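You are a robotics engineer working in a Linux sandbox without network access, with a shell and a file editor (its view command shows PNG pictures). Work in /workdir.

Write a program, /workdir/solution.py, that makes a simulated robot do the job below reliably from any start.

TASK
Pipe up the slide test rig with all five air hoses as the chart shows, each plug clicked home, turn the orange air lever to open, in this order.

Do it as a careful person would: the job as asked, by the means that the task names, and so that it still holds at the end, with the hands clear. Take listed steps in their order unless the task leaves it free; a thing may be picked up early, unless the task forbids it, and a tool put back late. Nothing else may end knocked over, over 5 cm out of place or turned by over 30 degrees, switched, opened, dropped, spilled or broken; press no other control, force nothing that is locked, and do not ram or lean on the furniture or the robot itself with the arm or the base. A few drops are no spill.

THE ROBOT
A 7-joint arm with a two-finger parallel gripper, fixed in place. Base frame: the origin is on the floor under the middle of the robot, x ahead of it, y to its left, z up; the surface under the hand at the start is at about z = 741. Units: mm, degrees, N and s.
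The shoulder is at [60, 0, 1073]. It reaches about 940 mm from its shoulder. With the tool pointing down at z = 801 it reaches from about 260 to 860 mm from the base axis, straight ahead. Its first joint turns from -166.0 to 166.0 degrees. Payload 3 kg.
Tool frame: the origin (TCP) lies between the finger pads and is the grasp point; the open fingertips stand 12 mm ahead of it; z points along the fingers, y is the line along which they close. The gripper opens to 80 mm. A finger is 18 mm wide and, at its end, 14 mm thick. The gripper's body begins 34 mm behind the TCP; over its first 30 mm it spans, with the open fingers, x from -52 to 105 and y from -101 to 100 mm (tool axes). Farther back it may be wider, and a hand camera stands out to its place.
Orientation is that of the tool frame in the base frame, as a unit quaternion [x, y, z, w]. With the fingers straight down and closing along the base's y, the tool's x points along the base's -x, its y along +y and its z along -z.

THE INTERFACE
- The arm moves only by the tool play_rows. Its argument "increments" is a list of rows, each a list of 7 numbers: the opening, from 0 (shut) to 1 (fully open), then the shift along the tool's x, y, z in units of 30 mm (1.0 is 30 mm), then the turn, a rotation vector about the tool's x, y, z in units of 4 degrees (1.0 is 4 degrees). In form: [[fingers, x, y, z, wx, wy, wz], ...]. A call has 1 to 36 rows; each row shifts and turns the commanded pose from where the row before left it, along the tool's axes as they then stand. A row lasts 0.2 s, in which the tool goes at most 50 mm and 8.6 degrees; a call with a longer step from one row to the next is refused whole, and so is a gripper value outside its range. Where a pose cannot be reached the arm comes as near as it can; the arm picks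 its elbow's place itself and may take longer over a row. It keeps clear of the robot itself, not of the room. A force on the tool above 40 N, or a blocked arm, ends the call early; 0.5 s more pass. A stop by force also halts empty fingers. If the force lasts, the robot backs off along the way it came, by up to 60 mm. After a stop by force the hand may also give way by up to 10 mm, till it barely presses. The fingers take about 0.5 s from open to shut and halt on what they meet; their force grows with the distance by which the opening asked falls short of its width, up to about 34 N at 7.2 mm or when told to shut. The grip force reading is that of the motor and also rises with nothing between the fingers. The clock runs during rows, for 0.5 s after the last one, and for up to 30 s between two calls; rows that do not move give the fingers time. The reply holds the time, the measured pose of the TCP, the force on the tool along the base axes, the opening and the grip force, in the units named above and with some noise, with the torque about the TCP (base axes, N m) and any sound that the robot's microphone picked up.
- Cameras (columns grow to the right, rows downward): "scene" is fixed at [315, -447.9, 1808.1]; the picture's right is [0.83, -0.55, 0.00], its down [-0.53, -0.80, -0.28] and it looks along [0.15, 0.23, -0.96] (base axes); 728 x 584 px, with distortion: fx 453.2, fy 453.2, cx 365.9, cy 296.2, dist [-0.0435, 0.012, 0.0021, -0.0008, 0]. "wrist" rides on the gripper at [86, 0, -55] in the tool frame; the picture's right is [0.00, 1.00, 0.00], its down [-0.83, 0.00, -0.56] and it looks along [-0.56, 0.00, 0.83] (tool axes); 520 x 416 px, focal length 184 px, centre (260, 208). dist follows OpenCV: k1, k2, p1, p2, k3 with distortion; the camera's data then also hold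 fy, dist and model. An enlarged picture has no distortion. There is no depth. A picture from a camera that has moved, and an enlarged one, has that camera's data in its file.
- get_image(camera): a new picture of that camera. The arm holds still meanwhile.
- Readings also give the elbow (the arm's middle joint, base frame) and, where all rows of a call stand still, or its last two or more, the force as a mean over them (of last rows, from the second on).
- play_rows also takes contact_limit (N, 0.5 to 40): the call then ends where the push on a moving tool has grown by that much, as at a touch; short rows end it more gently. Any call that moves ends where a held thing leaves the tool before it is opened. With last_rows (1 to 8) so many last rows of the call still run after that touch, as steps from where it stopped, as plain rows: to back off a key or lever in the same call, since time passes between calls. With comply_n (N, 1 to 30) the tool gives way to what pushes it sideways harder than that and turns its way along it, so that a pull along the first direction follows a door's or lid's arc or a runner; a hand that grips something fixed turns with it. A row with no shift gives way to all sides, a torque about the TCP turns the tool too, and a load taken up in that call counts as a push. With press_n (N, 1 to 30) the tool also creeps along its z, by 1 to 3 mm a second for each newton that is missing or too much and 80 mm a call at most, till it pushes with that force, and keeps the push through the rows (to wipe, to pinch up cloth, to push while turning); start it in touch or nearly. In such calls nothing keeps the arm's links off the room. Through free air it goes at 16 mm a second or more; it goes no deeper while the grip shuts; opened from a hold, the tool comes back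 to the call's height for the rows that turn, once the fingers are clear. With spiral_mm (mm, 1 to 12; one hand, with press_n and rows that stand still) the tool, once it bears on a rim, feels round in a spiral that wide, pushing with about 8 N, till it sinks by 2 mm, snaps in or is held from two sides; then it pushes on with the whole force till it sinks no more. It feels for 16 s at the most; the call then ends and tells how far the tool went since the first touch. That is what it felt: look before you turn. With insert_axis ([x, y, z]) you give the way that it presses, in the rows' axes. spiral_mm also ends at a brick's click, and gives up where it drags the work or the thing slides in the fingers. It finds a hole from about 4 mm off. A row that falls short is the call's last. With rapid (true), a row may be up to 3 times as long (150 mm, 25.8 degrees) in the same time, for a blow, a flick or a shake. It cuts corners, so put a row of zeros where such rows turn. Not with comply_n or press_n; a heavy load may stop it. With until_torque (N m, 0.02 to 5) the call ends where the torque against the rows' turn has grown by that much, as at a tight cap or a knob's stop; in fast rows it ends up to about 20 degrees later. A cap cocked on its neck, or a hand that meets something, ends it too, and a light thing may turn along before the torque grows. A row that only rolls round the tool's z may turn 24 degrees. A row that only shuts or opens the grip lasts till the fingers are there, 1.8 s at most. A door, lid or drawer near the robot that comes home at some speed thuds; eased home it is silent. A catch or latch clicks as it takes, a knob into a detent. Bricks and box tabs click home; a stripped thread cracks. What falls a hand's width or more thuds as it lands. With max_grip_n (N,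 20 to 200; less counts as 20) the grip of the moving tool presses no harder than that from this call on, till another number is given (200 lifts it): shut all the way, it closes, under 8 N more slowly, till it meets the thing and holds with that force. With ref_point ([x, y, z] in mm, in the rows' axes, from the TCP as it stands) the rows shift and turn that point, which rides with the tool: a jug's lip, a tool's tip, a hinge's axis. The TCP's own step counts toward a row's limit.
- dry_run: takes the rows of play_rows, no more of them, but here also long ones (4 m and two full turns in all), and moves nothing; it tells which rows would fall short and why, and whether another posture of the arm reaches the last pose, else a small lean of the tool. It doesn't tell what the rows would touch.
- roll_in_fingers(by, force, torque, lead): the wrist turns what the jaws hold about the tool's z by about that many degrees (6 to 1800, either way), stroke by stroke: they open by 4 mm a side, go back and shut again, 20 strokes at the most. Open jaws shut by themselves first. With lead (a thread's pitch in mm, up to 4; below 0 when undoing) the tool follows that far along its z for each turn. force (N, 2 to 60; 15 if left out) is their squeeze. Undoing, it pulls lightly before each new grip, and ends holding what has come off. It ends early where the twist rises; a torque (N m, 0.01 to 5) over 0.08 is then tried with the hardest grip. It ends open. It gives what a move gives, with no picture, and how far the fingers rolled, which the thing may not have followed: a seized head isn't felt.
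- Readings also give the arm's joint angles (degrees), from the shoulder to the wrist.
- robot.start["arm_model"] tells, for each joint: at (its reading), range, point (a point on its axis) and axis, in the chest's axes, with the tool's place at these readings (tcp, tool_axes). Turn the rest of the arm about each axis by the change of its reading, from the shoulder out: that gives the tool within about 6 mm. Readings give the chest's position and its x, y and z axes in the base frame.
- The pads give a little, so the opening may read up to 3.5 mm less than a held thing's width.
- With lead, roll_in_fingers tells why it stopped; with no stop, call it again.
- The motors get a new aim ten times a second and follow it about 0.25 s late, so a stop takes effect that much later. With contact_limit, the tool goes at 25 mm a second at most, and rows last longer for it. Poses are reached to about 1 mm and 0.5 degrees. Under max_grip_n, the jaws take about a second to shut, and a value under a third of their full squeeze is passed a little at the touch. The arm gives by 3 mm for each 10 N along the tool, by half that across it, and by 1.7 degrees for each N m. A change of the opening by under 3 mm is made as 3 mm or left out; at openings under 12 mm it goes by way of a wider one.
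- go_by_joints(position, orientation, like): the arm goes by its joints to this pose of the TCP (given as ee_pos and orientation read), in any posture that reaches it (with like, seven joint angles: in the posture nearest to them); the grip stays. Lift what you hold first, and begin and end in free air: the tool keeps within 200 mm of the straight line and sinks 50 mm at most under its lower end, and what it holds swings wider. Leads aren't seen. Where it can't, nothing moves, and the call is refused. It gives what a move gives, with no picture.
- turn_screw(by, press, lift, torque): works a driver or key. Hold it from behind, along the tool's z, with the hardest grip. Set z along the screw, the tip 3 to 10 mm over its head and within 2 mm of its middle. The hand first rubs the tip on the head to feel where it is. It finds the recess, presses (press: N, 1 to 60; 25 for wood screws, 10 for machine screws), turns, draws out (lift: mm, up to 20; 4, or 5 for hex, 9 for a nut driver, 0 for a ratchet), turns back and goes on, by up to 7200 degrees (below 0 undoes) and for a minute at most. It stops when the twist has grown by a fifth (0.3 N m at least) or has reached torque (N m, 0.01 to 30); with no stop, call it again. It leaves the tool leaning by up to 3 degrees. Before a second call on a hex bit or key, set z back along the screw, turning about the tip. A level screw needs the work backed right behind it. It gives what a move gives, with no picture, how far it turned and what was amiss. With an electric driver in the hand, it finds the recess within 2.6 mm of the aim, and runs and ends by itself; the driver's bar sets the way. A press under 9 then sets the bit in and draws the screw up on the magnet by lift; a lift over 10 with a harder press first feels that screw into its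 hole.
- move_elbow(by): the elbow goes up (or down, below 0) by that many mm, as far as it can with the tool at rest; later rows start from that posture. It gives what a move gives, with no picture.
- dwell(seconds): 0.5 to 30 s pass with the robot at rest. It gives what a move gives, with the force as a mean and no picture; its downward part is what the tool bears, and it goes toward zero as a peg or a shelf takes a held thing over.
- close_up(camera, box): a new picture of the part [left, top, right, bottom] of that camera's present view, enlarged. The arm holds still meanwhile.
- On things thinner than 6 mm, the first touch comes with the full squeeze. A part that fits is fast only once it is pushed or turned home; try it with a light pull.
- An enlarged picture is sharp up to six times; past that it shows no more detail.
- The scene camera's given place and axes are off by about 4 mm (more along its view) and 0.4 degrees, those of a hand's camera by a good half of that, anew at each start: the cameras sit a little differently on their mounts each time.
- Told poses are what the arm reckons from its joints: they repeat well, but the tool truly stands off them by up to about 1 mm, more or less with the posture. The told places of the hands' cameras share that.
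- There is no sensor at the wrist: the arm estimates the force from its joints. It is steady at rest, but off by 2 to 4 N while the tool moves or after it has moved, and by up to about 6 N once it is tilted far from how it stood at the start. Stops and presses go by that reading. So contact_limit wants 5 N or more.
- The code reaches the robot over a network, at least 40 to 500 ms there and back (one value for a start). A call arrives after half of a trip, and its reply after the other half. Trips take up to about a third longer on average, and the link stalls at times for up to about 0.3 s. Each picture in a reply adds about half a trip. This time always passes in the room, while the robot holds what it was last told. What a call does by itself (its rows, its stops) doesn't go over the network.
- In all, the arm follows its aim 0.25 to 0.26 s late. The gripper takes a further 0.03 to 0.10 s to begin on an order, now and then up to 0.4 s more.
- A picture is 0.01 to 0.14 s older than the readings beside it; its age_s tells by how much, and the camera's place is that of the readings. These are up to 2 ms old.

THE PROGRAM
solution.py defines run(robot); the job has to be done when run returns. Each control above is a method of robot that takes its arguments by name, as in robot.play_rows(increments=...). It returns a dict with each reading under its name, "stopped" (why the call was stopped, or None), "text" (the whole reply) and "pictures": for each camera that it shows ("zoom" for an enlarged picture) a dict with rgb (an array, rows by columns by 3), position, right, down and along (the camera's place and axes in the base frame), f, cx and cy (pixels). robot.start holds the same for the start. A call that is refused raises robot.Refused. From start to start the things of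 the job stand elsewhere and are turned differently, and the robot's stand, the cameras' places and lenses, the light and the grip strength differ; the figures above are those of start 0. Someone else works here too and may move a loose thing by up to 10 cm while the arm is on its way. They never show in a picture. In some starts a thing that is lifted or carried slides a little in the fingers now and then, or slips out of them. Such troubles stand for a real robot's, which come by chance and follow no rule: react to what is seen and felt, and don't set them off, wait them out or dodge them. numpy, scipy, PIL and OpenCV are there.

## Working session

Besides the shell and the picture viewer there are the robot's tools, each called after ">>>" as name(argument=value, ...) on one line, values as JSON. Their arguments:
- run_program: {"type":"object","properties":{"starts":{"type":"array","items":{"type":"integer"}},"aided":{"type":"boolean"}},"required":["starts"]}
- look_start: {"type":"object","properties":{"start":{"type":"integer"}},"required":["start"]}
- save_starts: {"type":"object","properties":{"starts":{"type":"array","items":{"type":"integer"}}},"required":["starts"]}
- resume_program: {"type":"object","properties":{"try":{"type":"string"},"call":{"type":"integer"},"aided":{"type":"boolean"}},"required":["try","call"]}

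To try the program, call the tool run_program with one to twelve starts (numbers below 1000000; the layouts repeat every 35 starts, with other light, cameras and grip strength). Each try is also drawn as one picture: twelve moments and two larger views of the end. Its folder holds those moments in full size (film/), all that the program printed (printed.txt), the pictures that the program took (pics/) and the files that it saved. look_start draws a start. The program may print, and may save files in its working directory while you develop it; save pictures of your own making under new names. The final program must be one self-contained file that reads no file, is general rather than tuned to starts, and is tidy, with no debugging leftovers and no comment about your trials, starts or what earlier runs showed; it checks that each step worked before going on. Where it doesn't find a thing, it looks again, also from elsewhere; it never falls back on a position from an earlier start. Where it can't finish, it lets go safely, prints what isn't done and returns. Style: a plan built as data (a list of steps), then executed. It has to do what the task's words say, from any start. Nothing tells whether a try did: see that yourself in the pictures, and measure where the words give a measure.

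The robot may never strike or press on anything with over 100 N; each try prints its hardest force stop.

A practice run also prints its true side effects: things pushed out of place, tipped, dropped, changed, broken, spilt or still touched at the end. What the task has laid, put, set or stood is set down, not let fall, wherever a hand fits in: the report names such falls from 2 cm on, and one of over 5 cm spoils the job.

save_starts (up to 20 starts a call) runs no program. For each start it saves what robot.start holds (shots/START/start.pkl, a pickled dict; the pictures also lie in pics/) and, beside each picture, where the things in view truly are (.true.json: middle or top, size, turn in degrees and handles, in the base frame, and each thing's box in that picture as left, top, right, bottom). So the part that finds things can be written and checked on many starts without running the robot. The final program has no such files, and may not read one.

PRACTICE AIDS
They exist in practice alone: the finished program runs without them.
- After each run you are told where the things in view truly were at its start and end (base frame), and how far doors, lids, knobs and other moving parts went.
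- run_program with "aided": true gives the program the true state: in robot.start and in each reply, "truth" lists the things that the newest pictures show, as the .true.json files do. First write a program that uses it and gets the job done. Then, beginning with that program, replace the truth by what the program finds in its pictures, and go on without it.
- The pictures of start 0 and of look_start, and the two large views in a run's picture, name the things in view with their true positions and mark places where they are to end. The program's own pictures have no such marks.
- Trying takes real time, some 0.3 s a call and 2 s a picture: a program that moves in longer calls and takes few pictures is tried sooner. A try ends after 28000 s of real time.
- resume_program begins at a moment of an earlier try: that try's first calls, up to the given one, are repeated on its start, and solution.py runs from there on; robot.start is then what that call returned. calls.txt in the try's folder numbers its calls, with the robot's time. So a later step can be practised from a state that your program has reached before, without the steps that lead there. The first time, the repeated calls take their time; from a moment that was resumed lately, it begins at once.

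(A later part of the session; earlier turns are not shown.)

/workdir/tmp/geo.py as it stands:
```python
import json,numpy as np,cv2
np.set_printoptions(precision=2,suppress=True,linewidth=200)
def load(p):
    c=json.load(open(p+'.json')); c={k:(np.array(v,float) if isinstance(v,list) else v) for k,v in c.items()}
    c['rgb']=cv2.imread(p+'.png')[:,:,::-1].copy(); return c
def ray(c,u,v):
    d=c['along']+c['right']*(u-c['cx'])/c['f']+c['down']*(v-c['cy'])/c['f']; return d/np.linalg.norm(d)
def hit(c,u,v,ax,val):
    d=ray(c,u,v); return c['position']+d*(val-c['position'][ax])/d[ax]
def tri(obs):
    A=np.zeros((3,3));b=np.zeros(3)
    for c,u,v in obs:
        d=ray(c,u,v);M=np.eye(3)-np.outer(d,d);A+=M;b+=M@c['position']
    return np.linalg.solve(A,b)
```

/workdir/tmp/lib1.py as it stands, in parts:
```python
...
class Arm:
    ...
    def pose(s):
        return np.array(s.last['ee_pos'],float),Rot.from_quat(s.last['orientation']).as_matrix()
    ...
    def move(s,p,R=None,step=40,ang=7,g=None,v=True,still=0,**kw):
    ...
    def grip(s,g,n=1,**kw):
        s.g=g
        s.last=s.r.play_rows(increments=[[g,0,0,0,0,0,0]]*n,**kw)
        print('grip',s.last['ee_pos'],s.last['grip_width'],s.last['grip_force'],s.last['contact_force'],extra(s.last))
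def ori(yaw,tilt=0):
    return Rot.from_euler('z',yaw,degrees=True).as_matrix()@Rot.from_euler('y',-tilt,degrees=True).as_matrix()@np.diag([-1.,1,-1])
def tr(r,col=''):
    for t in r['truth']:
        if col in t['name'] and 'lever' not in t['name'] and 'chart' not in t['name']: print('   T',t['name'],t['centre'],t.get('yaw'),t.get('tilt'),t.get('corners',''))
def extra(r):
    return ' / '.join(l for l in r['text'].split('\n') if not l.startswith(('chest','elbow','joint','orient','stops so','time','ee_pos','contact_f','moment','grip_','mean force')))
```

>>> run_program(starts=[6,4,11,28], aided=true)

```text
start 6: the program crashed; ended at 3 s after 2 calls; force stops 0; side effects: none; picture: runs/009_start6/film.png
truly, at the start (base frame, mm): red air hose middle [288.0, -57.0, 739.0]; red hose plug middle [324.0, -231.0, 748.0], turned -159.0 degrees; red hose plug middle [365.0, -215.0, 748.0], turned -159.0 degrees; yellow air hose middle [390.0, 15.0, 744.0]; yellow hose plug middle [441.0, -113.0, 748.0], turned -149.0 degrees; yellow hose plug middle [479.0, -90.0, 748.0], turned -149.0 degrees; blue air hose middle [482.0, 107.0, 745.0]; blue hose plug middle [474.0, 4.0, 748.0], turned -172.0 degrees; blue hose plug middle [518.0, 10.0, 748.0], turned -172.0 degrees; yellow air hose middle [473.0, -379.0, 744.0]; yellow hose plug middle [456.0, -243.0, 748.0], turned -2.0 degrees; yellow hose plug middle [500.0, -244.0, 748.0], turned -2.0 degrees; blue air hose middle [526.0, -473.0, 745.0]; blue hose plug middle [510.0, -371.0, 748.0], turned -4.0 degrees; blue hose plug middle [554.0, -374.0, 748.0], turned -4.0 degrees; orange air lever middle [636.0, 104.0, 836.0], turned to 0.0 degrees (shut 0.0, open 90.0)
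truly, at the end (base frame, mm): red air hose middle [288.0, -57.0, 739.0]; red hose plug middle [324.0, -231.0, 748.0], turned -159.0 degrees; red hose plug middle [365.0, -215.0, 748.0], turned -159.0 degrees; yellow air hose middle [390.0, 15.0, 744.0]; yellow hose plug middle [441.0, -113.0, 748.0], turned -149.0 degrees; yellow hose plug middle [479.0, -90.0, 748.0], turned -149.0 degrees; blue air hose middle [482.0, 107.0, 745.0]; blue hose plug middle [474.0, 4.0, 748.0], turned -172.0 degrees; blue hose plug middle [518.0, 10.0, 748.0], turned -172.0 degrees; yellow air hose middle [473.0, -379.0, 744.0]; yellow hose plug middle [456.0, -243.0, 748.0], turned -2.0 degrees; yellow hose plug middle [500.0, -244.0, 748.0], turned -2.0 degrees; blue air hose middle [526.0, -473.0, 745.0]; blue hose plug middle [510.0, -371.0, 748.0], turned -4.0 degrees; blue hose plug middle [554.0, -374.0, 748.0], turned -4.0 degrees; orange air lever middle [636.0, 104.0, 836.0], turned to 0.0 degrees (shut 0.0, open 90.0)
truly, parts that move: orange air lever turns from 0 (shut) to 90 (open) degrees: 0 at the start, 0 to 0 on the way, 0 at the end
Traceback (most recent call last):
  File "solution.py", line 53, in run
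    t=shot('survey',[20,10,270,210])['truth']; t=t+shot('survey',[250,10,500,210])['truth']
      ~~~~^^^^^^^^^^^^^^^^^^^^^^^^^^
  File "solution.py", line 51, in shot
    r=robot.close_up(camera=cam,box=box); data.append(dict(tag=tag,pic=r['pictures']['zoom'],pos=r['ee_pos'],q=r['orientation'],truth=r['truth'],w=r['grip_width'],O=O,yaw=yaw,j=r['joint angles'])); return r
                                                                                                 ~^^^^^^^^^^
KeyError: 'ee_pos'

start 4: the program crashed; ended at 2 s after 2 calls; force stops 0; side effects: none; picture: runs/009_start4/film.png
truly, at the start (base frame, mm): red air hose middle [385.0, 340.0, 744.0]; red hose plug middle [481.0, 190.0, 748.0], turned -140.0 degrees; red hose plug middle [515.0, 218.0, 748.0], turned -140.0 degrees; yellow air hose middle [245.0, 461.0, 745.0]; yellow hose plug middle [327.0, 351.0, 748.0], turned -134.0 degrees; yellow hose plug middle [357.0, 382.0, 748.0], turned -134.0 degrees; blue air hose middle [415.0, 428.0, 745.0]; blue hose plug middle [499.0, 368.0, 748.0], turned -114.0 degrees; blue hose plug middle [516.0, 408.0, 748.0], turned -114.0 degrees; yellow air hose middle [643.0, 220.0, 745.0]; yellow hose plug middle [549.0, 317.0, 748.0], turned 36.0 degrees; yellow hose plug middle [584.0, 342.0, 748.0], turned 36.0 degrees; blue air hose middle [723.0, 105.0, 744.0]; blue hose plug middle [647.0, 175.0, 748.0], turned 35.0 degrees; blue hose plug middle [682.0, 200.0, 748.0], turned 35.0 degrees; orange air lever middle [447.0, 594.0, 836.0], turned to 0.0 degrees (shut 0.0, open 90.0)
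truly, at the end (base frame, mm): red air hose middle [385.0, 340.0, 744.0]; red hose plug middle [481.0, 190.0, 748.0], turned -140.0 degrees; red hose plug middle [515.0, 218.0, 748.0], turned -140.0 degrees; yellow air hose middle [245.0, 461.0, 745.0]; yellow hose plug middle [327.0, 351.0, 748.0], turned -134.0 degrees; yellow hose plug middle [357.0, 382.0, 748.0], turned -134.0 degrees; blue air hose middle [415.0, 428.0, 745.0]; blue hose plug middle [499.0, 368.0, 748.0], turned -114.0 degrees; blue hose plug middle [516.0, 408.0, 748.0], turned -114.0 degrees; yellow air hose middle [643.0, 220.0, 745.0]; yellow hose plug middle [549.0, 317.0, 748.0], turned 36.0 degrees; yellow hose plug middle [584.0, 342.0, 748.0], turned 36.0 degrees; blue air hose middle [723.0, 105.0, 744.0]; blue hose plug middle [647.0, 175.0, 748.0], turned 35.0 degrees; blue hose plug middle [682.0, 200.0, 748.0], turned 35.0 degrees; orange air lever middle [447.0, 594.0, 836.0], turned to 0.0 degrees (shut 0.0, open 90.0)
truly, parts that move: orange air lever turns from 0 (shut) to 90 (open) degrees: 0 at the start, 0 to 0 on the way, 0 at the end
Traceback (most recent call last):
  File "solution.py", line 53, in run
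    t=shot('survey',[20,10,270,210])['truth']; t=t+shot('survey',[250,10,500,210])['truth']
      ~~~~^^^^^^^^^^^^^^^^^^^^^^^^^^
  File "solution.py", line 51, in shot
    r=robot.close_up(camera=cam,box=box); data.append(dict(tag=tag,pic=r['pictures']['zoom'],pos=r['ee_pos'],q=r['orientation'],truth=r['truth'],w=r['grip_width'],O=O,yaw=yaw,j=r['joint angles'])); return r
                                                                                                 ~^^^^^^^^^^
KeyError: 'ee_pos'

start 11: the program crashed; ended at 3 s after 2 calls; force stops 0; side effects: none; picture: runs/009_start11/film.png
truly, at the start (base frame, mm): red air hose middle [338.0, 301.0, 744.0]; red hose plug middle [430.0, 157.0, 748.0], turned -153.0 degrees; red hose plug middle [469.0, 177.0, 748.0], turned -153.0 degrees; yellow air hose middle [252.0, 485.0, 744.0]; yellow hose plug middle [324.0, 368.0, 748.0], turned -139.0 degrees; yellow hose plug middle [357.0, 397.0, 748.0], turned -139.0 degrees; blue air hose middle [360.0, 491.0, 745.0]; blue hose plug middle [429.0, 413.0, 748.0], turned -127.0 degrees; blue hose plug middle [455.0, 449.0, 748.0], turned -127.0 degrees; yellow air hose middle [578.0, 247.0, 745.0]; yellow hose plug middle [537.0, 324.0, 748.0], turned 84.0 degrees; yellow hose plug middle [541.0, 368.0, 748.0], turned 84.0 degrees; blue air hose middle [645.0, 197.0, 744.0]; blue hose plug middle [558.0, 253.0, 749.0], turned 45.0 degrees; blue hose plug middle [590.0, 284.0, 748.0], turned 45.0 degrees; orange air lever middle [412.0, 629.0, 836.0], turned to 0.0 degrees (shut 0.0, open 90.0)
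truly, at the end (base frame, mm): red air hose middle [338.0, 301.0, 744.0]; red hose plug middle [430.0, 157.0, 748.0], turned -153.0 degrees; red hose plug middle [469.0, 177.0, 748.0], turned -153.0 degrees; yellow air hose middle [252.0, 485.0, 744.0]; yellow hose plug middle [324.0, 368.0, 748.0], turned -139.0 degrees; yellow hose plug middle [357.0, 397.0, 748.0], turned -139.0 degrees; blue air hose middle [360.0, 491.0, 745.0]; blue hose plug middle [429.0, 413.0, 748.0], turned -127.0 degrees; blue hose plug middle [455.0, 449.0, 748.0], turned -127.0 degrees; yellow air hose middle [578.0, 247.0, 745.0]; yellow hose plug middle [537.0, 324.0, 748.0], turned 84.0 degrees; yellow hose plug middle [541.0, 368.0, 748.0], turned 84.0 degrees; blue air hose middle [645.0, 197.0, 744.0]; blue hose plug middle [558.0, 253.0, 749.0], turned 45.0 degrees; blue hose plug middle [590.0, 284.0, 748.0], turned 45.0 degrees; orange air lever middle [412.0, 629.0, 836.0], turned to 0.0 degrees (shut 0.0, open 90.0)
truly, parts that move: orange air lever turns from 0 (shut) to 90 (open) degrees: 0 at the start, 0 to 0 on the way, 0 at the end
Traceback (most recent call last):
  File "solution.py", line 53, in run
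    t=shot('survey',[20,10,270,210])['truth']; t=t+shot('survey',[250,10,500,210])['truth']
      ~~~~^^^^^^^^^^^^^^^^^^^^^^^^^^
  File "solution.py", line 51, in shot
    r=robot.close_up(camera=cam,box=box); data.append(dict(tag=tag,pic=r['pictures']['zoom'],pos=r['ee_pos'],q=r['orientation'],truth=r['truth'],w=r['grip_width'],O=O,yaw=yaw,j=r['joint angles'])); return r
                                                                                                 ~^^^^^^^^^^
KeyError: 'ee_pos'

start 28: the program crashed; ended at 3 s after 2 calls; force stops 0; side effects: none; picture: runs/009_start28/film.png
truly, at the start (base frame, mm): red air hose middle [385.0, 254.0, 743.0]; red hose plug middle [529.0, 149.0, 748.0], turned -119.0 degrees; red hose plug middle [550.0, 187.0, 748.0], turned -119.0 degrees; yellow air hose middle [403.0, 446.0, 744.0]; yellow hose plug middle [497.0, 352.0, 748.0], turned -136.0 degrees; yellow hose plug middle [528.0, 383.0, 748.0], turned -136.0 degrees; blue air hose middle [378.0, 590.0, 745.0]; blue hose plug middle [419.0, 495.0, 748.0], turned -144.0 degrees; blue hose plug middle [455.0, 521.0, 748.0], turned -144.0 degrees; yellow air hose middle [605.0, 172.0, 744.0]; yellow hose plug middle [531.0, 288.0, 748.0], turned 24.0 degrees; yellow hose plug middle [571.0, 306.0, 748.0], turned 24.0 degrees; blue air hose middle [735.0, 208.0, 745.0]; blue hose plug middle [666.0, 284.0, 748.0], turned 30.0 degrees; blue hose plug middle [704.0, 306.0, 748.0], turned 30.0 degrees; orange air lever middle [483.0, 629.0, 836.0], turned to 0.0 degrees (shut 0.0, open 90.0)
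truly, at the end (base frame, mm): red air hose middle [385.0, 254.0, 743.0]; red hose plug middle [529.0, 149.0, 748.0], turned -119.0 degrees; red hose plug middle [550.0, 187.0, 748.0], turned -119.0 degrees; yellow air hose middle [403.0, 446.0, 744.0]; yellow hose plug middle [497.0, 352.0, 748.0], turned -136.0 degrees; yellow hose plug middle [528.0, 383.0, 748.0], turned -136.0 degrees; blue air hose middle [378.0, 590.0, 745.0]; blue hose plug middle [419.0, 495.0, 748.0], turned -144.0 degrees; blue hose plug middle [455.0, 521.0, 748.0], turned -144.0 degrees; yellow air hose middle [605.0, 172.0, 744.0]; yellow hose plug middle [531.0, 288.0, 748.0], turned 24.0 degrees; yellow hose plug middle [571.0, 306.0, 748.0], turned 24.0 degrees; blue air hose middle [735.0, 208.0, 745.0]; blue hose plug middle [666.0, 284.0, 748.0], turned 30.0 degrees; blue hose plug middle [704.0, 306.0, 748.0], turned 30.0 degrees; orange air lever middle [483.0, 629.0, 836.0], turned to 0.0 degrees (shut 0.0, open 90.0)
truly, parts that move: orange air lever turns from 0 (shut) to 90 (open) degrees: 0 at the start, 0 to 0 on the way, 0 at the end
Traceback (most recent call last):
  File "solution.py", line 53, in run
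    t=shot('survey',[20,10,270,210])['truth']; t=t+shot('survey',[250,10,500,210])['truth']
      ~~~~^^^^^^^^^^^^^^^^^^^^^^^^^^
  File "solution.py", line 51, in shot
    r=robot.close_up(camera=cam,box=box); data.append(dict(tag=tag,pic=r['pictures']['zoom'],pos=r['ee_pos'],q=r['orientation'],truth=r['truth'],w=r['grip_width'],O=O,yaw=yaw,j=r['joint angles'])); return r
                                                                                                 ~^^^^^^^^^^
KeyError: 'ee_pos'
```

```bash
ls /workdir/runs/*/data.pkl
```

```text
ls: cannot access '/workdir/runs/*/data.pkl': No such file or directory
```

```bash
cd /workdir; sed -i "s/pos=r\['ee_pos'\],q=r\['orientation'\]/pos=a.last['ee_pos'],q=a.last['orientation']/; s/w=r\['grip_width'\],O=O,yaw=yaw,j=r\['joint angles'\]/w=a.last['grip_width'],O=O,yaw=yaw,j=a.last['joint angles']/" solution.py; cp solution.py tmp/collect.py
```

```text
(no output)
```

>>> run_program(starts=[6,4,11], aided=true)

```text
start 6: the program ran to its end; ended at 131 s after 83 calls; force stops 0; side effects: none; picture: runs/010_start6/film.png
truly, at the start (base frame, mm): red air hose middle [288.0, -57.0, 739.0]; red hose plug middle [324.0, -231.0, 748.0], turned -159.0 degrees; red hose plug middle [365.0, -215.0, 748.0], turned -159.0 degrees; yellow air hose middle [390.0, 15.0, 744.0]; yellow hose plug middle [441.0, -113.0, 748.0], turned -149.0 degrees; yellow hose plug middle [479.0, -90.0, 748.0], turned -149.0 degrees; blue air hose middle [482.0, 107.0, 745.0]; blue hose plug middle [474.0, 4.0, 748.0], turned -172.0 degrees; blue hose plug middle [518.0, 10.0, 748.0], turned -172.0 degrees; yellow air hose middle [473.0, -379.0, 744.0]; yellow hose plug middle [456.0, -243.0, 748.0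], turned -2.0 degrees; yellow hose plug middle [500.0, -244.0, 748.0], turned -2.0 degrees; blue air hose middle [526.0, -473.0, 745.0]; blue hose plug middle [510.0, -371.0, 748.0], turned -4.0 degrees; blue hose plug middle [554.0, -374.0, 748.0], turned -4.0 degrees; orange air lever middle [636.0, 104.0, 836.0], turned to 0.0 degrees (shut 0.0, open 90.0)
truly, at the end (base frame, mm): red air hose middle [287.0, -62.0, 739.0]; red hose plug middle [323.0, -233.0, 749.0], turned -156.0 degrees; red hose plug middle [369.0, -214.0, 749.0], turned -153.0 degrees; yellow air hose middle [387.0, -71.0, 745.0]; yellow hose plug middle [443.0, -111.0, 749.0], turned -149.0 degrees; yellow hose plug middle [480.0, -90.0, 749.0], turned -150.0 degrees; blue air hose middle [421.0, -4.0, 756.0]; blue hose plug middle [477.0, 7.0, 749.0], turned -139.0 degrees; blue hose plug middle [536.0, 7.0, 749.0], turned -79.0 degrees; yellow air hose middle [473.0, -379.0, 744.0]; yellow hose plug middle [456.0, -243.0, 748.0], turned -2.0 degrees; yellow hose plug middle [500.0, -244.0, 748.0], turned -2.0 degrees; blue air hose middle [526.0, -473.0, 745.0]; blue hose plug middle [510.0, -371.0, 748.0], turned -4.0 degrees; blue hose plug middle [554.0, -374.0, 748.0], turned -4.0 degrees; orange air lever middle [636.0, 104.0, 836.0], turned to 0.0 degrees (shut 0.0, open 90.0)
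truly, parts that move: orange air lever turns from 0 (shut) to 90 (open) degrees: 0 at the start, 0 to 0 on the way, 0 at the end
grip [473.5, 9.6, 756.8] 11.8 30.8 [-0.8, -1.8, 0.8] 
grip [472.8, 8.7, 757.7] 27.6 0.0 [-0.9, -1.9, -1.0] 
grip [438.3, -108.3, 757.0] 11.8 31.2 [0.2, -0.3, 2.1] 
grip [439.3, -107.0, 758.2] 27.2 0.0 [2.7, 1.2, 4.2] 
grip [321.9, -225.3, 756.9] 11.8 31.3 [0.8, 1.2, 0.3] 
grip [321.8, -225.2, 757.9] 27.7 0.0 [-1.6, -1.4, 1.0] 
move [ 520. -110. 1050.] err [-153.   -83.2 -212.4] [ 0.2  5.8 -0. ] F [-3.0, -2.1, 0.3] w 27.7 out of reach, approached as far as the arm can: row 10 (row 10: the arm would meet the robot's body; short by 6.0 mm and 7.0 degrees)
move [ 520. -110. 1050.] err [-153.6  -83.3 -212.6] [-83.5  21.2   1.7] F [-1.8, -3.4, 2.3] w 27.7 stopped in row 3: the arm was blocked (arm near the robot's body); the commanded pose is now the measured one

start 4: the program ran to its end; ended at 101 s after 67 calls; force stops 0; side effects: none; picture: runs/010_start4/film.png
truly, at the start (base frame, mm): red air hose middle [385.0, 340.0, 744.0]; red hose plug middle [481.0, 190.0, 748.0], turned -140.0 degrees; red hose plug middle [515.0, 218.0, 748.0], turned -140.0 degrees; yellow air hose middle [245.0, 461.0, 745.0]; yellow hose plug middle [327.0, 351.0, 748.0], turned -134.0 degrees; yellow hose plug middle [357.0, 382.0, 748.0], turned -134.0 degrees; blue air hose middle [415.0, 428.0, 745.0]; blue hose plug middle [499.0, 368.0, 748.0], turned -114.0 degrees; blue hose plug middle [516.0, 408.0, 748.0], turned -114.0 degrees; yellow air hose middle [643.0, 220.0, 745.0]; yellow hose plug middle [549.0, 317.0, 748.0], turned 36.0 degrees; yellow hose plug middle [584.0, 342.0, 748.0], turned 36.0 degrees; blue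 air hose middle [723.0, 105.0, 744.0]; blue hose plug middle [647.0, 175.0, 748.0], turned 35.0 degrees; blue hose plug middle [682.0, 200.0, 748.0], turned 35.0 degrees; orange air lever middle [447.0, 594.0, 836.0], turned to 0.0 degrees (shut 0.0, open 90.0)
truly, at the end (base frame, mm): red air hose middle [384.0, 339.0, 744.0]; red hose plug middle [480.0, 189.0, 749.0], turned -139.0 degrees; red hose plug middle [516.0, 220.0, 749.0], turned -142.0 degrees; yellow air hose middle [322.0, 363.0, 750.0]; yellow hose plug middle [330.0, 350.0, 749.0], turned -143.0 degrees; yellow hose plug middle [359.0, 377.0, 749.0], turned -149.0 degrees; blue air hose middle [415.0, 428.0, 745.0]; blue hose plug middle [499.0, 368.0, 748.0], turned -114.0 degrees; blue hose plug middle [516.0, 408.0, 748.0], turned -114.0 degrees; yellow air hose middle [628.0, 216.0, 744.0]; yellow hose plug middle [549.0, 320.0, 749.0], turned 25.0 degrees; yellow hose plug middle [584.0, 342.0, 749.0], turned 35.0 degrees; blue air hose middle [611.0, 130.0, 754.0]; blue hose plug middle [651.0, 177.0, 749.0], turned 31.0 degrees; blue hose plug middle [672.0, 208.0, 749.0], turned 104.0 degrees; orange air lever middle [447.0, 594.0, 836.0], turned to 0.0 degrees (shut 0.0, open 90.0)
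truly, parts that move: orange air lever turns from 0 (shut) to 90 (open) degrees: 0 at the start, 0 to 0 on the way, 0 at the end
grip [649.1, 169.6, 759.3] 12.0 30.3 [-3.2, -1.1, 6.5] 
grip [650.1, 170.1, 758.0] 27.9 0.1 [0.5, 1.8, 0.7] 
grip [323.6, 358.0, 759.3] 11.7 30.6 [0.5, 4.6, 6.2] 
grip [322.1, 356.6, 760.3] 27.6 0.1 [-0.8, 0.3, 1.2] 
grip [478.1, 193.9, 811.0] 0.0 23.3 [0.5, 0.8, -0.9] 
grip [427.9, 128.6, 809.5] 27.9 0.1 [0.3, -1.1, 1.4]

start 11: the program ran to its end; ended at 74 s after 50 calls; force stops 0; side effects: none; picture: runs/010_start11/film.png
truly, at the start (base frame, mm): red air hose middle [338.0, 301.0, 744.0]; red hose plug middle [430.0, 157.0, 748.0], turned -153.0 degrees; red hose plug middle [469.0, 177.0, 748.0], turned -153.0 degrees; yellow air hose middle [252.0, 485.0, 744.0]; yellow hose plug middle [324.0, 368.0, 748.0], turned -139.0 degrees; yellow hose plug middle [357.0, 397.0, 748.0], turned -139.0 degrees; blue air hose middle [360.0, 491.0, 745.0]; blue hose plug middle [429.0, 413.0, 748.0], turned -127.0 degrees; blue hose plug middle [455.0, 449.0, 748.0], turned -127.0 degrees; yellow air hose middle [578.0, 247.0, 745.0]; yellow hose plug middle [537.0, 324.0, 748.0], turned 84.0 degrees; yellow hose plug middle [541.0, 368.0, 748.0], turned 84.0 degrees; blue air hose middle [645.0, 197.0, 744.0]; blue hose plug middle [558.0, 253.0, 749.0], turned 45.0 degrees; blue hose plug middle [590.0, 284.0, 748.0], turned 45.0 degrees; orange air lever middle [412.0, 629.0, 836.0], turned to 0.0 degrees (shut 0.0, open 90.0)
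truly, at the end (base frame, mm): red air hose middle [339.0, 302.0, 744.0]; red hose plug middle [430.0, 157.0, 749.0], turned -153.0 degrees; red hose plug middle [469.0, 177.0, 749.0], turned -152.0 degrees; yellow air hose middle [308.0, 380.0, 746.0]; yellow hose plug middle [328.0, 376.0, 753.0], turned -135.0 degrees; yellow hose plug middle [360.0, 398.0, 748.0], turned -146.0 degrees; blue air hose middle [360.0, 491.0, 745.0]; blue hose plug middle [429.0, 413.0, 748.0], turned -127.0 degrees; blue hose plug middle [455.0, 449.0, 748.0], turned -127.0 degrees; yellow air hose middle [577.0, 246.0, 745.0]; yellow hose plug middle [537.0, 324.0, 749.0], turned 83.0 degrees; yellow hose plug middle [541.0, 368.0, 748.0], turned 85.0 degrees; blue air hose middle [554.0, 207.0, 751.0]; blue hose plug middle [560.0, 257.0, 749.0], turned 39.0 degrees; blue hose plug middle [594.0, 289.0, 749.0], turned 15.0 degrees; orange air lever middle [412.0, 629.0, 836.0], turned to 0.0 degrees (shut 0.0, open 90.0)
truly, parts that move: orange air lever turns from 0 (shut) to 90 (open) degrees: 0 at the start, 0 to 0 on the way, 0 at the end
grip [562.4, 248.9, 759.9] 11.3 27.8 [2.0, 2.7, 2.8] 
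grip [563.2, 248.6, 760.0] 28.1 0.1 [0.9, 1.4, 0.7] 
grip [318.9, 371.1, 759.4] 11.7 27.4 [-3.3, -3.5, 3.5] 
grip [321.8, 374.4, 761.6] 28.1 0.0 [3.1, 0.9, 0.3]
```

```bash
ls /workdir/runs/*/data.pkl
```

```text
/workdir/runs/010_start11/data.pkl
/workdir/runs/010_start4/data.pkl
/workdir/runs/010_start6/data.pkl
```

```bash
cd /workdir; cat > tmp/a.py <<'E'
import pickle,numpy as np,cv2
np.set_printoptions(precision=1,suppress=True,linewidth=200)
rows=[]
for s in (6,4,11):
    D=pickle.load(open(f'runs/010_start{s}/data.pkl','rb'))
    for d in D:
        if not d['tag'].startswith(('port','rig')): print(s,d['tag'],d['pos'],d['j'],d['w'])
D=pickle.load(open(f'runs/010_start4/data.pkl','rb'))
ims=[d['pic']['rgb'] for d in D if d['tag'] in('survey',)]+[d['pic']['rgb'] for d in D if d['tag'] in('port',)][:4]+[d['pic']['rgb'] for d in D if d['tag'].split()[0] in('pre','hand','front')][:6]
D=pickle.load(open(f'runs/010_start6/data.pkl','rb'))
ims+=[d['pic']['rgb'] for d in D if d['tag'] in('front red','front yellow')]
cv2.imwrite('tmp/m.png',np.vstack([np.hstack(ims[4*k:4*k+4]) for k in range(4)])[:,:,::-1])
E
python3 tmp/a.py
```

```text
6 survey [449.9, -160.0, 1070.0] [-11.6, -15.1, -8.2, 133.3, -6.8, 73.1, -16.8] 80.0
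6 survey [449.9, -160.0, 1070.0] [-11.6, -15.1, -8.2, 133.3, -6.8, 73.1, -16.8] 80.0
6 pre blue [473.6, 8.8, 816.5] [21.3, 11.4, -19.2, 151.6, -35.2, 19.5, 118.2] 28.3
6 hand blue [472.5, 9.5, 816.1] [43.1, 13.6, -38.6, 152.8, -23.1, 16.9, 109.6] 11.8
6 front blue [545.2, -141.2, 790.4] [-35.2, 25.9, 12.5, 142.0, -26.3, -1.4, 1.9] 11.6
6 pre yellow [438.3, -108.1, 816.8] [97.7, -18.7, -122.6, 153.4, -84.6, 23.4, 112.3] 27.6
6 hand yellow [438.1, -108.2, 816.5] [77.7, -43.1, -104.2, 153.4, -95.5, 47.1, 112.0] 11.8
6 front yellow [544.8, -176.1, 791.4] [86.2, -58.2, -117.0, 132.2, -91.3, 37.3, 35.4] 11.8
6 pre red [322.3, -225.3, 816.2] [18.5, 16.7, -68.6, 162.8, -73.1, -10.4, 95.6] 27.7
6 hand red [321.9, -225.4, 816.6] [21.8, 16.4, -70.0, 166.3, -57.1, -11.4, 81.6] 11.8
6 front red [545.0, 140.1, 792.0] [15.2, 24.7, -5.5, 139.7, -46.8, 0.7, 57.5] 11.8
6 survey [321.1, -225.6, 828.0] [-135.6, 26.5, 68.2, 162.6, -79.7, 10.0, 8.6] 27.7
6 survey [321.1, -225.6, 828.0] [-135.6, 26.5, 68.2, 162.6, -79.7, 10.0, 8.6] 27.7
6 handside [366.4, -193.3, 837.4] [-157.0, 96.1, 44.7, 146.7, -162.1, -3.9, 36.0] 27.7
4 survey [501.3, 275.5, 1069.9] [28.9, 2.3, 4.0, 113.8, -2.6, 75.7, -11.0] 80.1
4 survey [501.3, 275.5, 1069.9] [28.9, 2.3, 4.0, 113.8, -2.6, 75.7, -11.0] 80.1
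4 pre blue [650.3, 170.2, 817.5] [-17.0, 40.5, 32.2, 107.6, -9.8, 43.7, -107.8] 28.5
4 hand blue [649.6, 170.5, 816.9] [-17.0, 40.5, 32.3, 107.7, -10.0, 43.7, -107.4] 12.0
4 front blue [554.2, 357.0, 791.3] [30.7, 34.0, 4.8, 123.0, 0.5, 8.3, -10.8] 12.0
4 pre yellow [321.9, 356.5, 816.8] [84.6, 16.0, -27.4, 145.5, -17.8, 24.3, 118.6] 27.9
4 hand yellow [322.4, 355.7, 816.7] [107.7, 21.5, -46.9, 146.1, 2.9, 23.2, 103.7] 11.7
4 front yellow [579.7, 332.8, 791.5] [23.7, 35.0, 8.0, 121.2, -3.8, 9.5, -11.6] 11.7
4 pre red [476.4, 195.2, 824.0] [163.6, -19.0, -140.7, 142.5, -60.0, 29.4, 118.8] 27.6
4 hand red [478.4, 194.1, 869.4] [149.8, -12.3, -125.4, 144.5, -48.1, 32.0, 108.5] 0.0
4 front red [334.5, 496.6, 844.6] [163.7, -93.7, -93.5, 126.5, -108.5, 83.6, 70.4] 0.0
4 survey [462.9, 205.9, 1122.4] [108.8, -36.0, -66.6, 119.2, -29.7, 91.0, 13.1] 27.9
4 survey [462.9, 205.9, 1122.4] [108.8, -36.0, -66.6, 119.2, -29.7, 91.0, 13.1] 27.9
11 survey [467.0, 310.3, 1069.1] [62.5, 1.1, -24.9, 115.5, -0.9, 75.4, -7.5] 80.0
11 survey [467.0, 310.3, 1069.1] [62.5, 1.1, -24.9, 115.5, -0.9, 75.4, -7.5] 80.0
11 pre blue [562.1, 248.2, 816.2] [16.9, 28.4, 7.0, 120.0, 17.1, 38.6, -125.9] 27.7
11 hand blue [562.4, 248.4, 815.7] [15.7, 28.6, 8.1, 119.8, 16.1, 38.8, -125.4] 11.3
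11 front blue [520.0, 392.3, 789.6] [53.0, 34.4, -9.2, 122.4, 30.5, 9.9, -28.3] 11.3
11 pre yellow [319.8, 372.3, 817.2] [90.4, 18.3, -31.0, 142.7, -10.1, 26.8, 118.2] 28.5
11 hand yellow [319.5, 372.4, 815.4] [109.5, 24.3, -47.0, 142.6, 8.4, 26.7, 105.6] 11.7
11 front yellow [543.8, 368.1, 789.0] [32.2, 34.1, 4.5, 123.2, -2.3, 7.9, -7.3] 11.7
11 survey [465.9, 312.2, 1070.0] [105.3, 2.4, -67.8, 115.5, 0.4, 75.3, -8.2] 28.1
11 survey [465.9, 312.2, 1070.0] [105.3, 2.4, -67.8, 115.5, 0.4, 75.3, -8.2] 28.1
```

View /workdir/tmp/m.png

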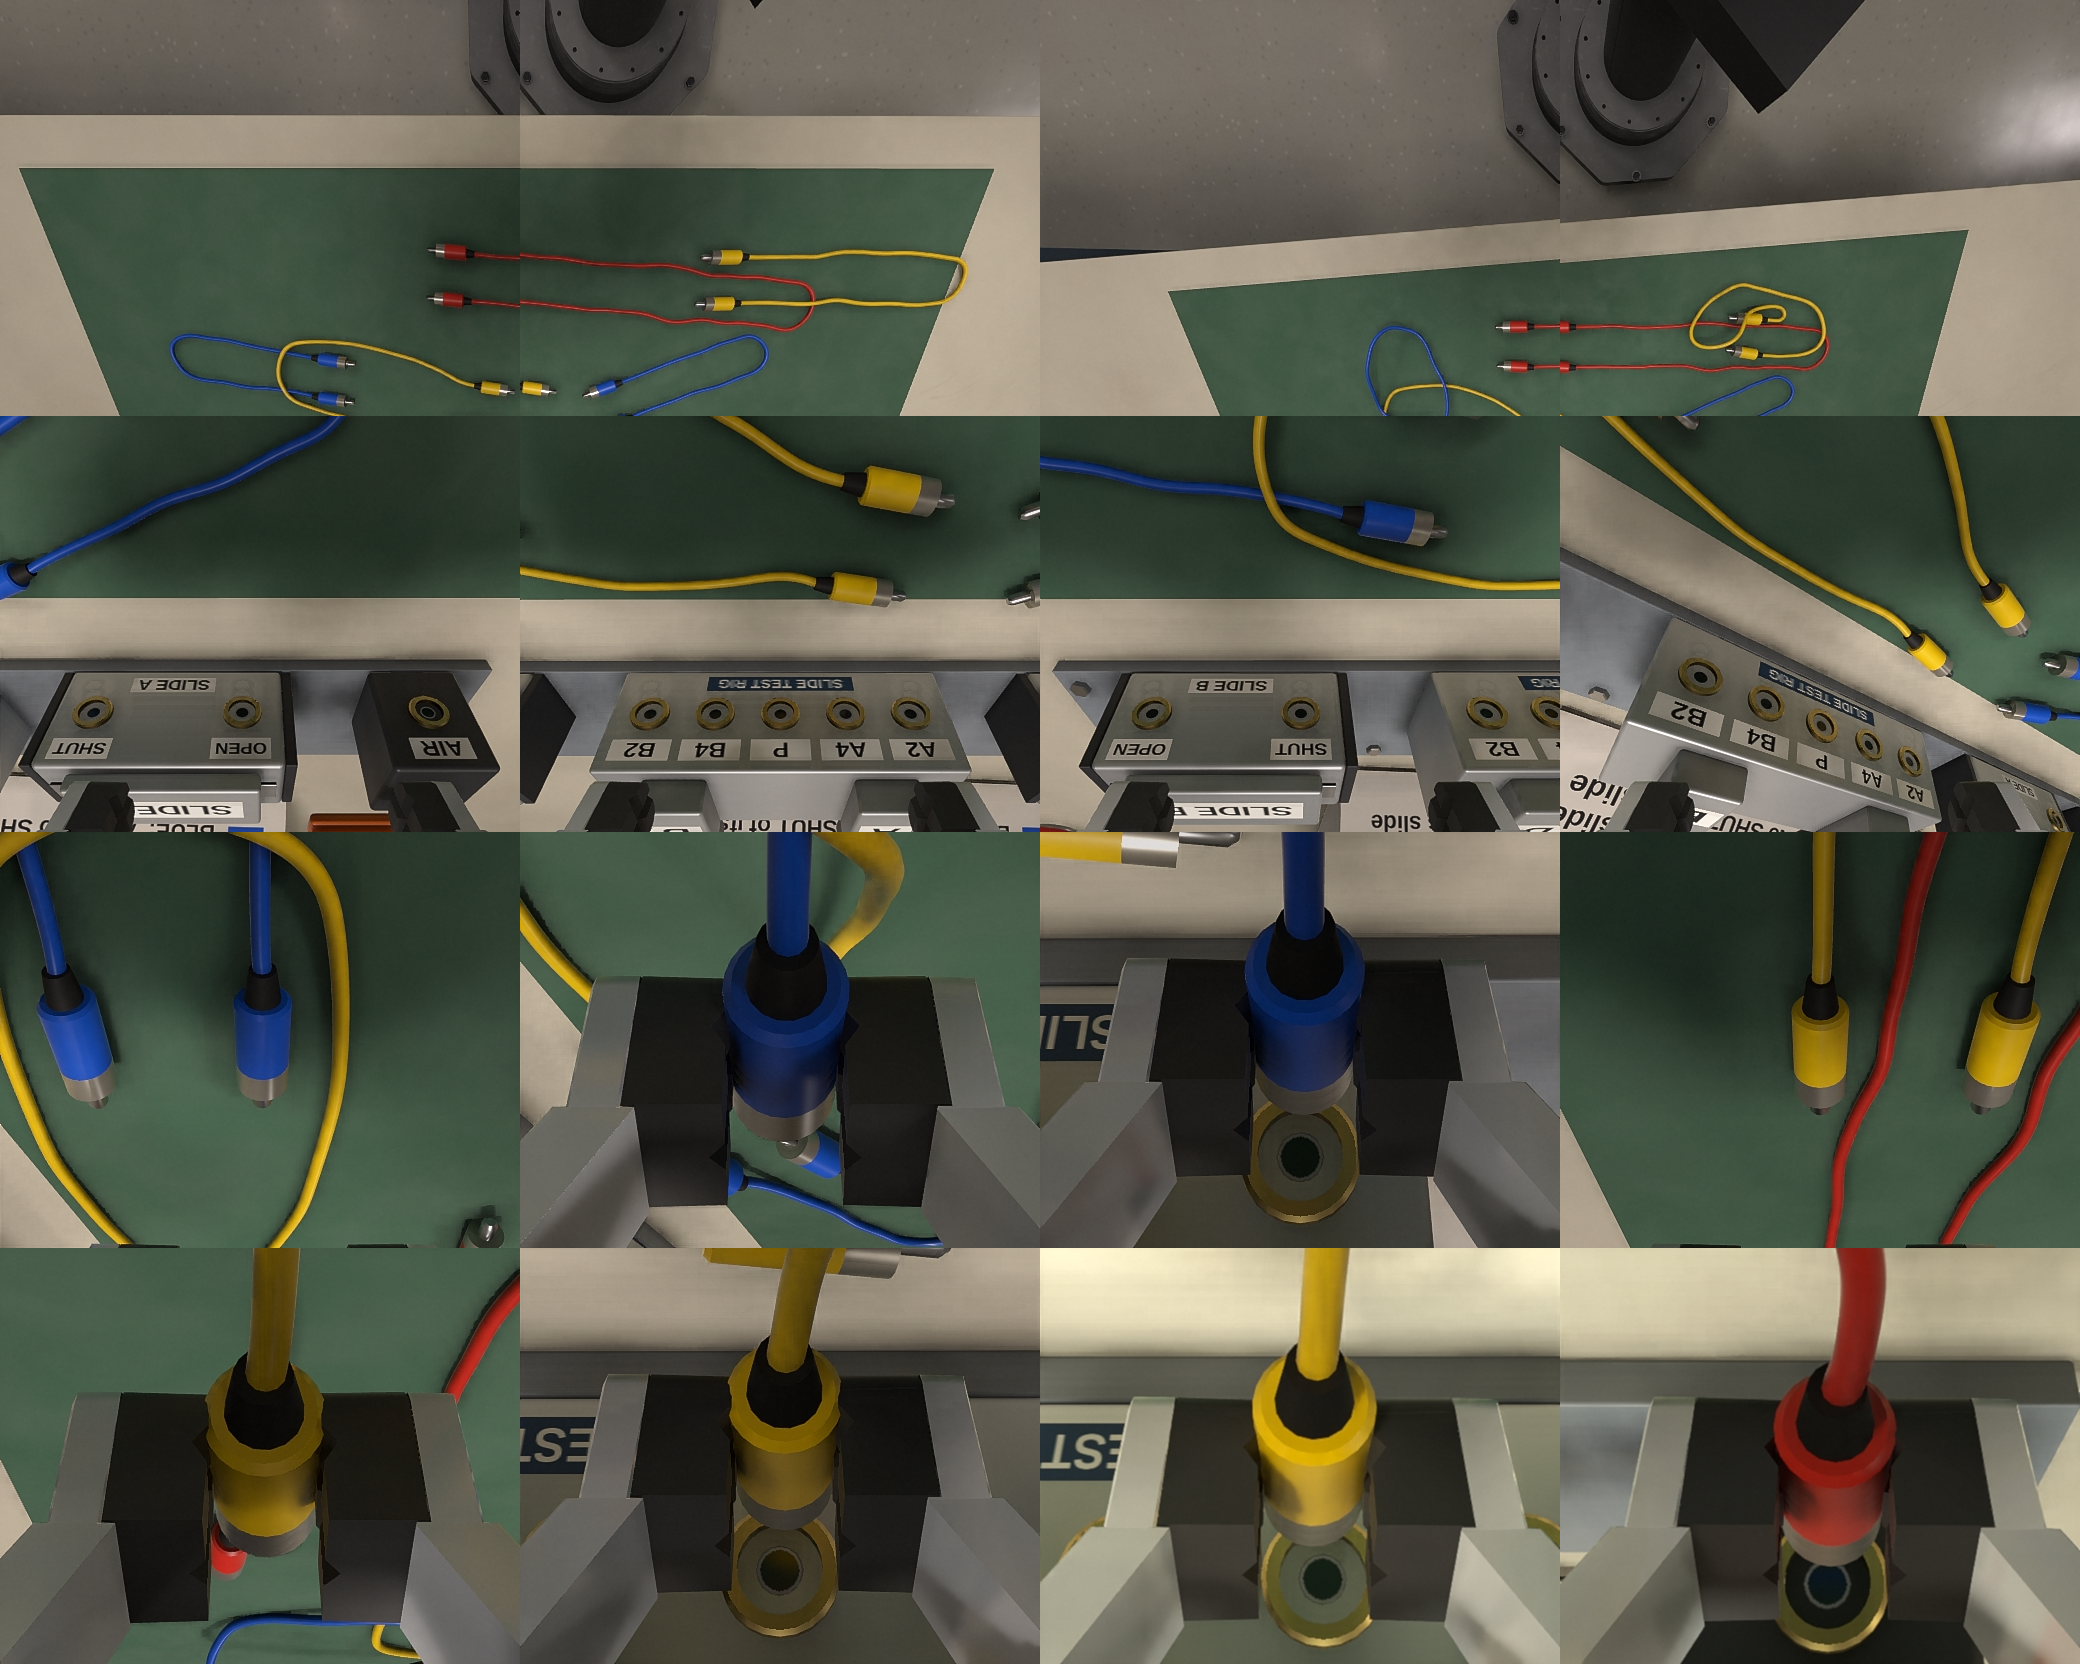

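```bash
cd /workdir; cat > tmp/kin.py <<'E'
import numpy as np
from scipy.spatial.transform import Rotation as Rot
class Kin:
    def __init__(s,start):
        m=start['arm_model']; s.q0=np.array(m['at']); s.rng=np.array(m['range']); c=np.array(start['chest position'])
        s.pt=np.array(m['point'])+c; s.ax=np.array(m['axis']); s.ax/=np.linalg.norm(s.ax,axis=1)[:,None]
        s.p=np.array(m['tcp'])+c; s.R=np.array(m['tool_axes']).T
    def fk(s,q):
        R=np.eye(3);t=np.zeros(3);A=[];P=[]
        Rs=Rot.from_rotvec(s.ax*np.radians(q-s.q0)[:,None]).as_matrix()
        for i in range(7):
            A.append(R@s.ax[i]);P.append(R@s.pt[i]+t)
            t=t+R@(s.pt[i]-Rs[i]@s.pt[i]);R=R@Rs[i]
        p=R@s.p+t;A=np.array(A)
        return p,R@s.R,np.vstack([np.cross(A,p-np.array(P)).T,A.T*200]),np.array(P)
    def ik(s,p,R,q3=0):
        az=np.degrees(np.arctan2(p[1],p[0]-60)); yaw=np.degrees(np.arctan2(-R[1,0],-R[0,0]))
        q=np.array([az,25,q3,120,0,35,(az-yaw+225)%360-225.])
        for _ in range(80):
            a,B,J,_=s.fk(q); e=np.r_[p-a,200*Rot.from_matrix(R@B.T).as_rotvec()]
            if np.linalg.norm(e)<.5: break
            J[:,2]=0
            q=q+np.clip(np.degrees(J.T@np.linalg.solve(J@J.T+100*np.eye(6),e)),-15,15)
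        return q,np.linalg.norm(e)
E
cat > tmp/a.py <<'E'
import pickle
from kin import *
from lib1 import ori
from geo import *
np.set_printoptions(precision=0,suppress=True)
K=Kin(pickle.load(open('shots/6/start.pkl','rb')))
for name,p,yaw,tl in [('blueA',[500,100,756],-90,(0,5,10,15)),('yelA',[440,-60,756],-90,(0,5,10,15)),('red',[320,-160,756],-90,(0,5,10,15)),('red',[320,-160,756],0,(0,10)),('port',[590,-100,790],0,(0,5,10,15)),('portfar',[740,-460,790],0,(0,5,10,15)),('portfar45',[np.cos(.785)*740+np.sin(.785)*460,np.sin(.785)*740-np.cos(.785)*460,790],45,(0,5,10,15)),('portfar-45',[np.cos(.785)*590-np.sin(.785)*410,-np.sin(.785)*590-np.cos(.785)*410,790],-45,(0,10))]:
    for t in tl: print(name,t,*K.ik(np.array(p,float),ori(yaw,t)))
np.set_printoptions(precision=1,suppress=True)
P='runs/004_start6/pics/'
a,b=load(P+'025_zoom'),load(P+'027_zoom')
def tool(c,R):
    d=dict(c);d['position']=R.T@(c['position']-[500,-113,1000])
    for k in('right','down','along'):d[k]=R.T@c[k]
    return d
a=tool(a,ori(0,80));b=tool(b,ori(0,80)@Rot.from_euler('z',90,degrees=True).as_matrix())
print(a['position'],b['position'])
for n,u,v in [('tip',230,861),('boxTL',271,911),('boxTR',317,911),('boxBL',271,960)]: print(n,hit(a,u,v-581,0,-9 if n=='tip' else -52))
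for n,u,v,y in [('tip',1005,834,54),('tip2',1029,834,54),('hand',995,877,95),('hand',1043,877,95),('box',1062,926,16),('box',1091,926,16),('box',1091,975,16),('cam',895,939,15),('cam',873,967,15),('cam',919,957,15),('cam',900,985,15)]: print(n,hit(b,u-728,v-581,1,y*np.sign(b['position'][1])))
E
python3 tmp/a.py
```

```text
blueA 0 [ 13.  25.   0. 144.  -0.  11. 103.] 0.3005049301479544
blueA 5 [ 11.  25.   0. 143. -20.  14. 121.] 0.45532615141075355
blueA 10 [ 12.  25.   0. 141. -32.  19. 132.] 0.24966388595833822
blueA 15 [ 13.  26.   0. 139. -39.  24. 140.] 0.021909674375289023
yelA 0 [ -9.  20.   0. 156.  -0.   4.  81.] 0.0024763986869264826
yelA 5 [-16.  21.   0. 153. -44.   7. 118.] 0.09610320831849162
yelA 10 [-15.  21.   0. 151. -60.  11. 134.] 0.029711757794197106
yelA 15 [-13.  21.   0. 149. -67.  16. 143.] 0.003391574523882536
red 0 [-32.  16.   0. 169.   0.  -5.  58.] 0.011214002521995415
red 5 [-46.  19.   0. 158. -91.   3. 135.] 0.11352466822328824
red 10 [ -43.   18.    0.  157. -103.    8.  149.] 0.027029761940069456
red 15 [ -39.   17.    0.  157. -108.   12.  158.] 0.1714627103431027
red 0 [-32.  16.   0. 169.   0.  -5. -32.] 0.01117733214783101
red 10 [ -20.   20.    0.  153.  123.    4. -143.] 0.08574703049908813
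port 0 [-11.  28.   0. 128.  -0.  24. -11.] 0.08005008054141328
port 5 [-11.  27.   0. 132.   3.  16. -14.] 0.015884887195549317
port 10 [-10.  27.   0. 134.  10.   9. -20.] 0.3111473666821761
port 15 [ -6.  28.   0. 135.  33.   3. -39.] 0.23922515649281123
portfar 0 [-34.  78.   0.  30.  -0.  67. -34.] 93.05138380874834
portfar 5 [-35.  80.   0.  30.   3.  65. -36.] 3.0421290754508923
portfar 10 [-35.  73.   0.  45.   7.  54. -39.] 0.46171415551012873
portfar 15 [-35.  69.   0.  54.  12.  46. -43.] 0.032109095744830556
portfar45 0 [ 14.  78.   0.  31.  -0.  69. -31.] 11.18041129218872
portfar45 5 [ 14.  75.   0.  40.   3.  61. -33.] 0.14404768184058234
portfar45 10 [ 13.  69.   0.  53.   7.  50. -36.] 0.06252928272863274
portfar45 15 [ 13.  65.   0.  60.  12.  42. -40.] 0.2581005041371042
portfar-45 0 [-85.  50.   0.  86.  -0.  44. -40.] 0.005888740966534637
portfar-45 10 [-85.  47.   0.  93.  12.  33. -50.] 0.035198799084276186
[-792.2    2.9 -300.1] [   2.9  792.2 -300.1]
tip [-9.  52.8 15.9]
boxTL [-52.   21.3 -39.9]
boxTR [-52.  -11.  -40.6]
boxBL [-52.   21.7 -75.8]
tip [16.2 54.  17.8]
tip2 [-1.  54.  17.4]
hand [ 22.6  95.  -30.9]
hand [ -9.5  95.  -31.6]
box [-23.9  16.  -39.9]
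box [-45.1  16.  -40.4]
box [-43.7  16.  -77.7]
cam [ 98.6  15.  -46.9]
cam [114.2  15.  -67.9]
cam [ 80.9  15.  -61. ]
cam [ 94.4  15.  -81.9]
```

```bash
cd /workdir; cat tmp/lib1.py > solution.py; cat >> solution.py <<'E'
def run(robot):
    a=Arm(robot)
    W=lambda a_,u,z:np.array([610+a_,-210+u,z])
    J=lambda s:print('   ',s,a.last['time'],a.last['joint angles'],a.last['elbow'])
    a.move(W(-100,100,950),ori(0),g=0,v=0); J('start')
    for n,aa,u in [('slide',25,210),('valve',25,50),('coil',75,50),('hub',26,350),('handle',26,305)]:
        a.move(W(aa,u,890),v=0); a.move(W(aa,u,865),v=0); a.move(W(aa,u,830),step=2,contact_limit=6,v=0); print(n,a.pose()[0][2]-12,a.last['contact_force']); a.move(W(aa,u,890),v=0)
    a.move(W(10,330,900),ori(0,-15),g=1,v=0); robot.close_up(camera='wrist',box=[160,80,360,240])
    a.move(W(-40,130,930),ori(0,0),v=0); robot.close_up(camera='wrist',box=[110,60,410,300])
    # scoop of the near-ish blue plug, vertical tool
    hd=-82; d=np.array([np.cos(np.radians(hd)),np.sin(np.radians(hd)),0]); n=np.array([-d[1],d[0],0])
    g=np.array([518,10,754.5])-5*d-15*n
    a.move(g+[0,0,120],ori(0),g=0.65,v=0); a.move(g+[0,0,80],ori(hd)); J('pre')
    a.move(g+[0,0,8],v=0); a.move(g-[0,0,4],step=2,contact_limit=6); a.move(g,still=1); J('down')
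    a.grip(0); tr(robot.close_up(camera='wrist',box=[208,228,312,311]),'blue hose')
    a.move(g+[0,0,70]); J('up')
    a.move(W(-120,220,826),ori(0)); J('turned')
    a.last=robot.move_elbow(by=200); J('elbow'); print(extra(a.last), a.pose()[0]-a.p)
    a.move(W(-65,170,790),still=1); J('front'); tr(robot.close_up(camera='wrist',box=[205,230,315,318]),'blue hose')
    a.move(W(-35,169.5,789),still=1,v=0); a.move(W(-11,169.5,789),step=2,still=1); a.move(W(-20,169.5,789),still=1); a.grip(0.3); a.move(W(-20,169.5,860))
    a.move(W(-130,50,1070),ori(0,-12),v=0); J('survey');  tr(robot.close_up(camera='wrist',box=[250,60,500,260]),'blue hose')
    a.last=robot.go_by_joints(position=[450,-300,900],orientation=list(Rot.from_matrix(ori(90)).as_quat()),like=[-35,10,0,140,0,30,-125]); J('gbj'); print(extra(a.last),a.last['ee_pos'])
    a.p,a.R=np.array([450,-300,900.]),ori(90); a.move([450,-300,890],still=2)
    # lever
    a.move(W(26,304,920),ori(90),g=0.4); a.move(W(26,304,845),still=1); a.grip(0); J('lever')
    for k in range(1,11):
        t=np.radians(9.3*k); a.move(W(26-46*np.sin(t),350-46*np.cos(t),845),ori(90-9.3*k),ang=3,v=0); print(k,a.last['contact_force'],a.last['moment'],extra(a.last))
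    a.grip(0.4); a.move(a.p+[0,0,80]); robot.close_up(camera='wrist',box=[160,120,360,280])
E
```

```text
(no output)
```

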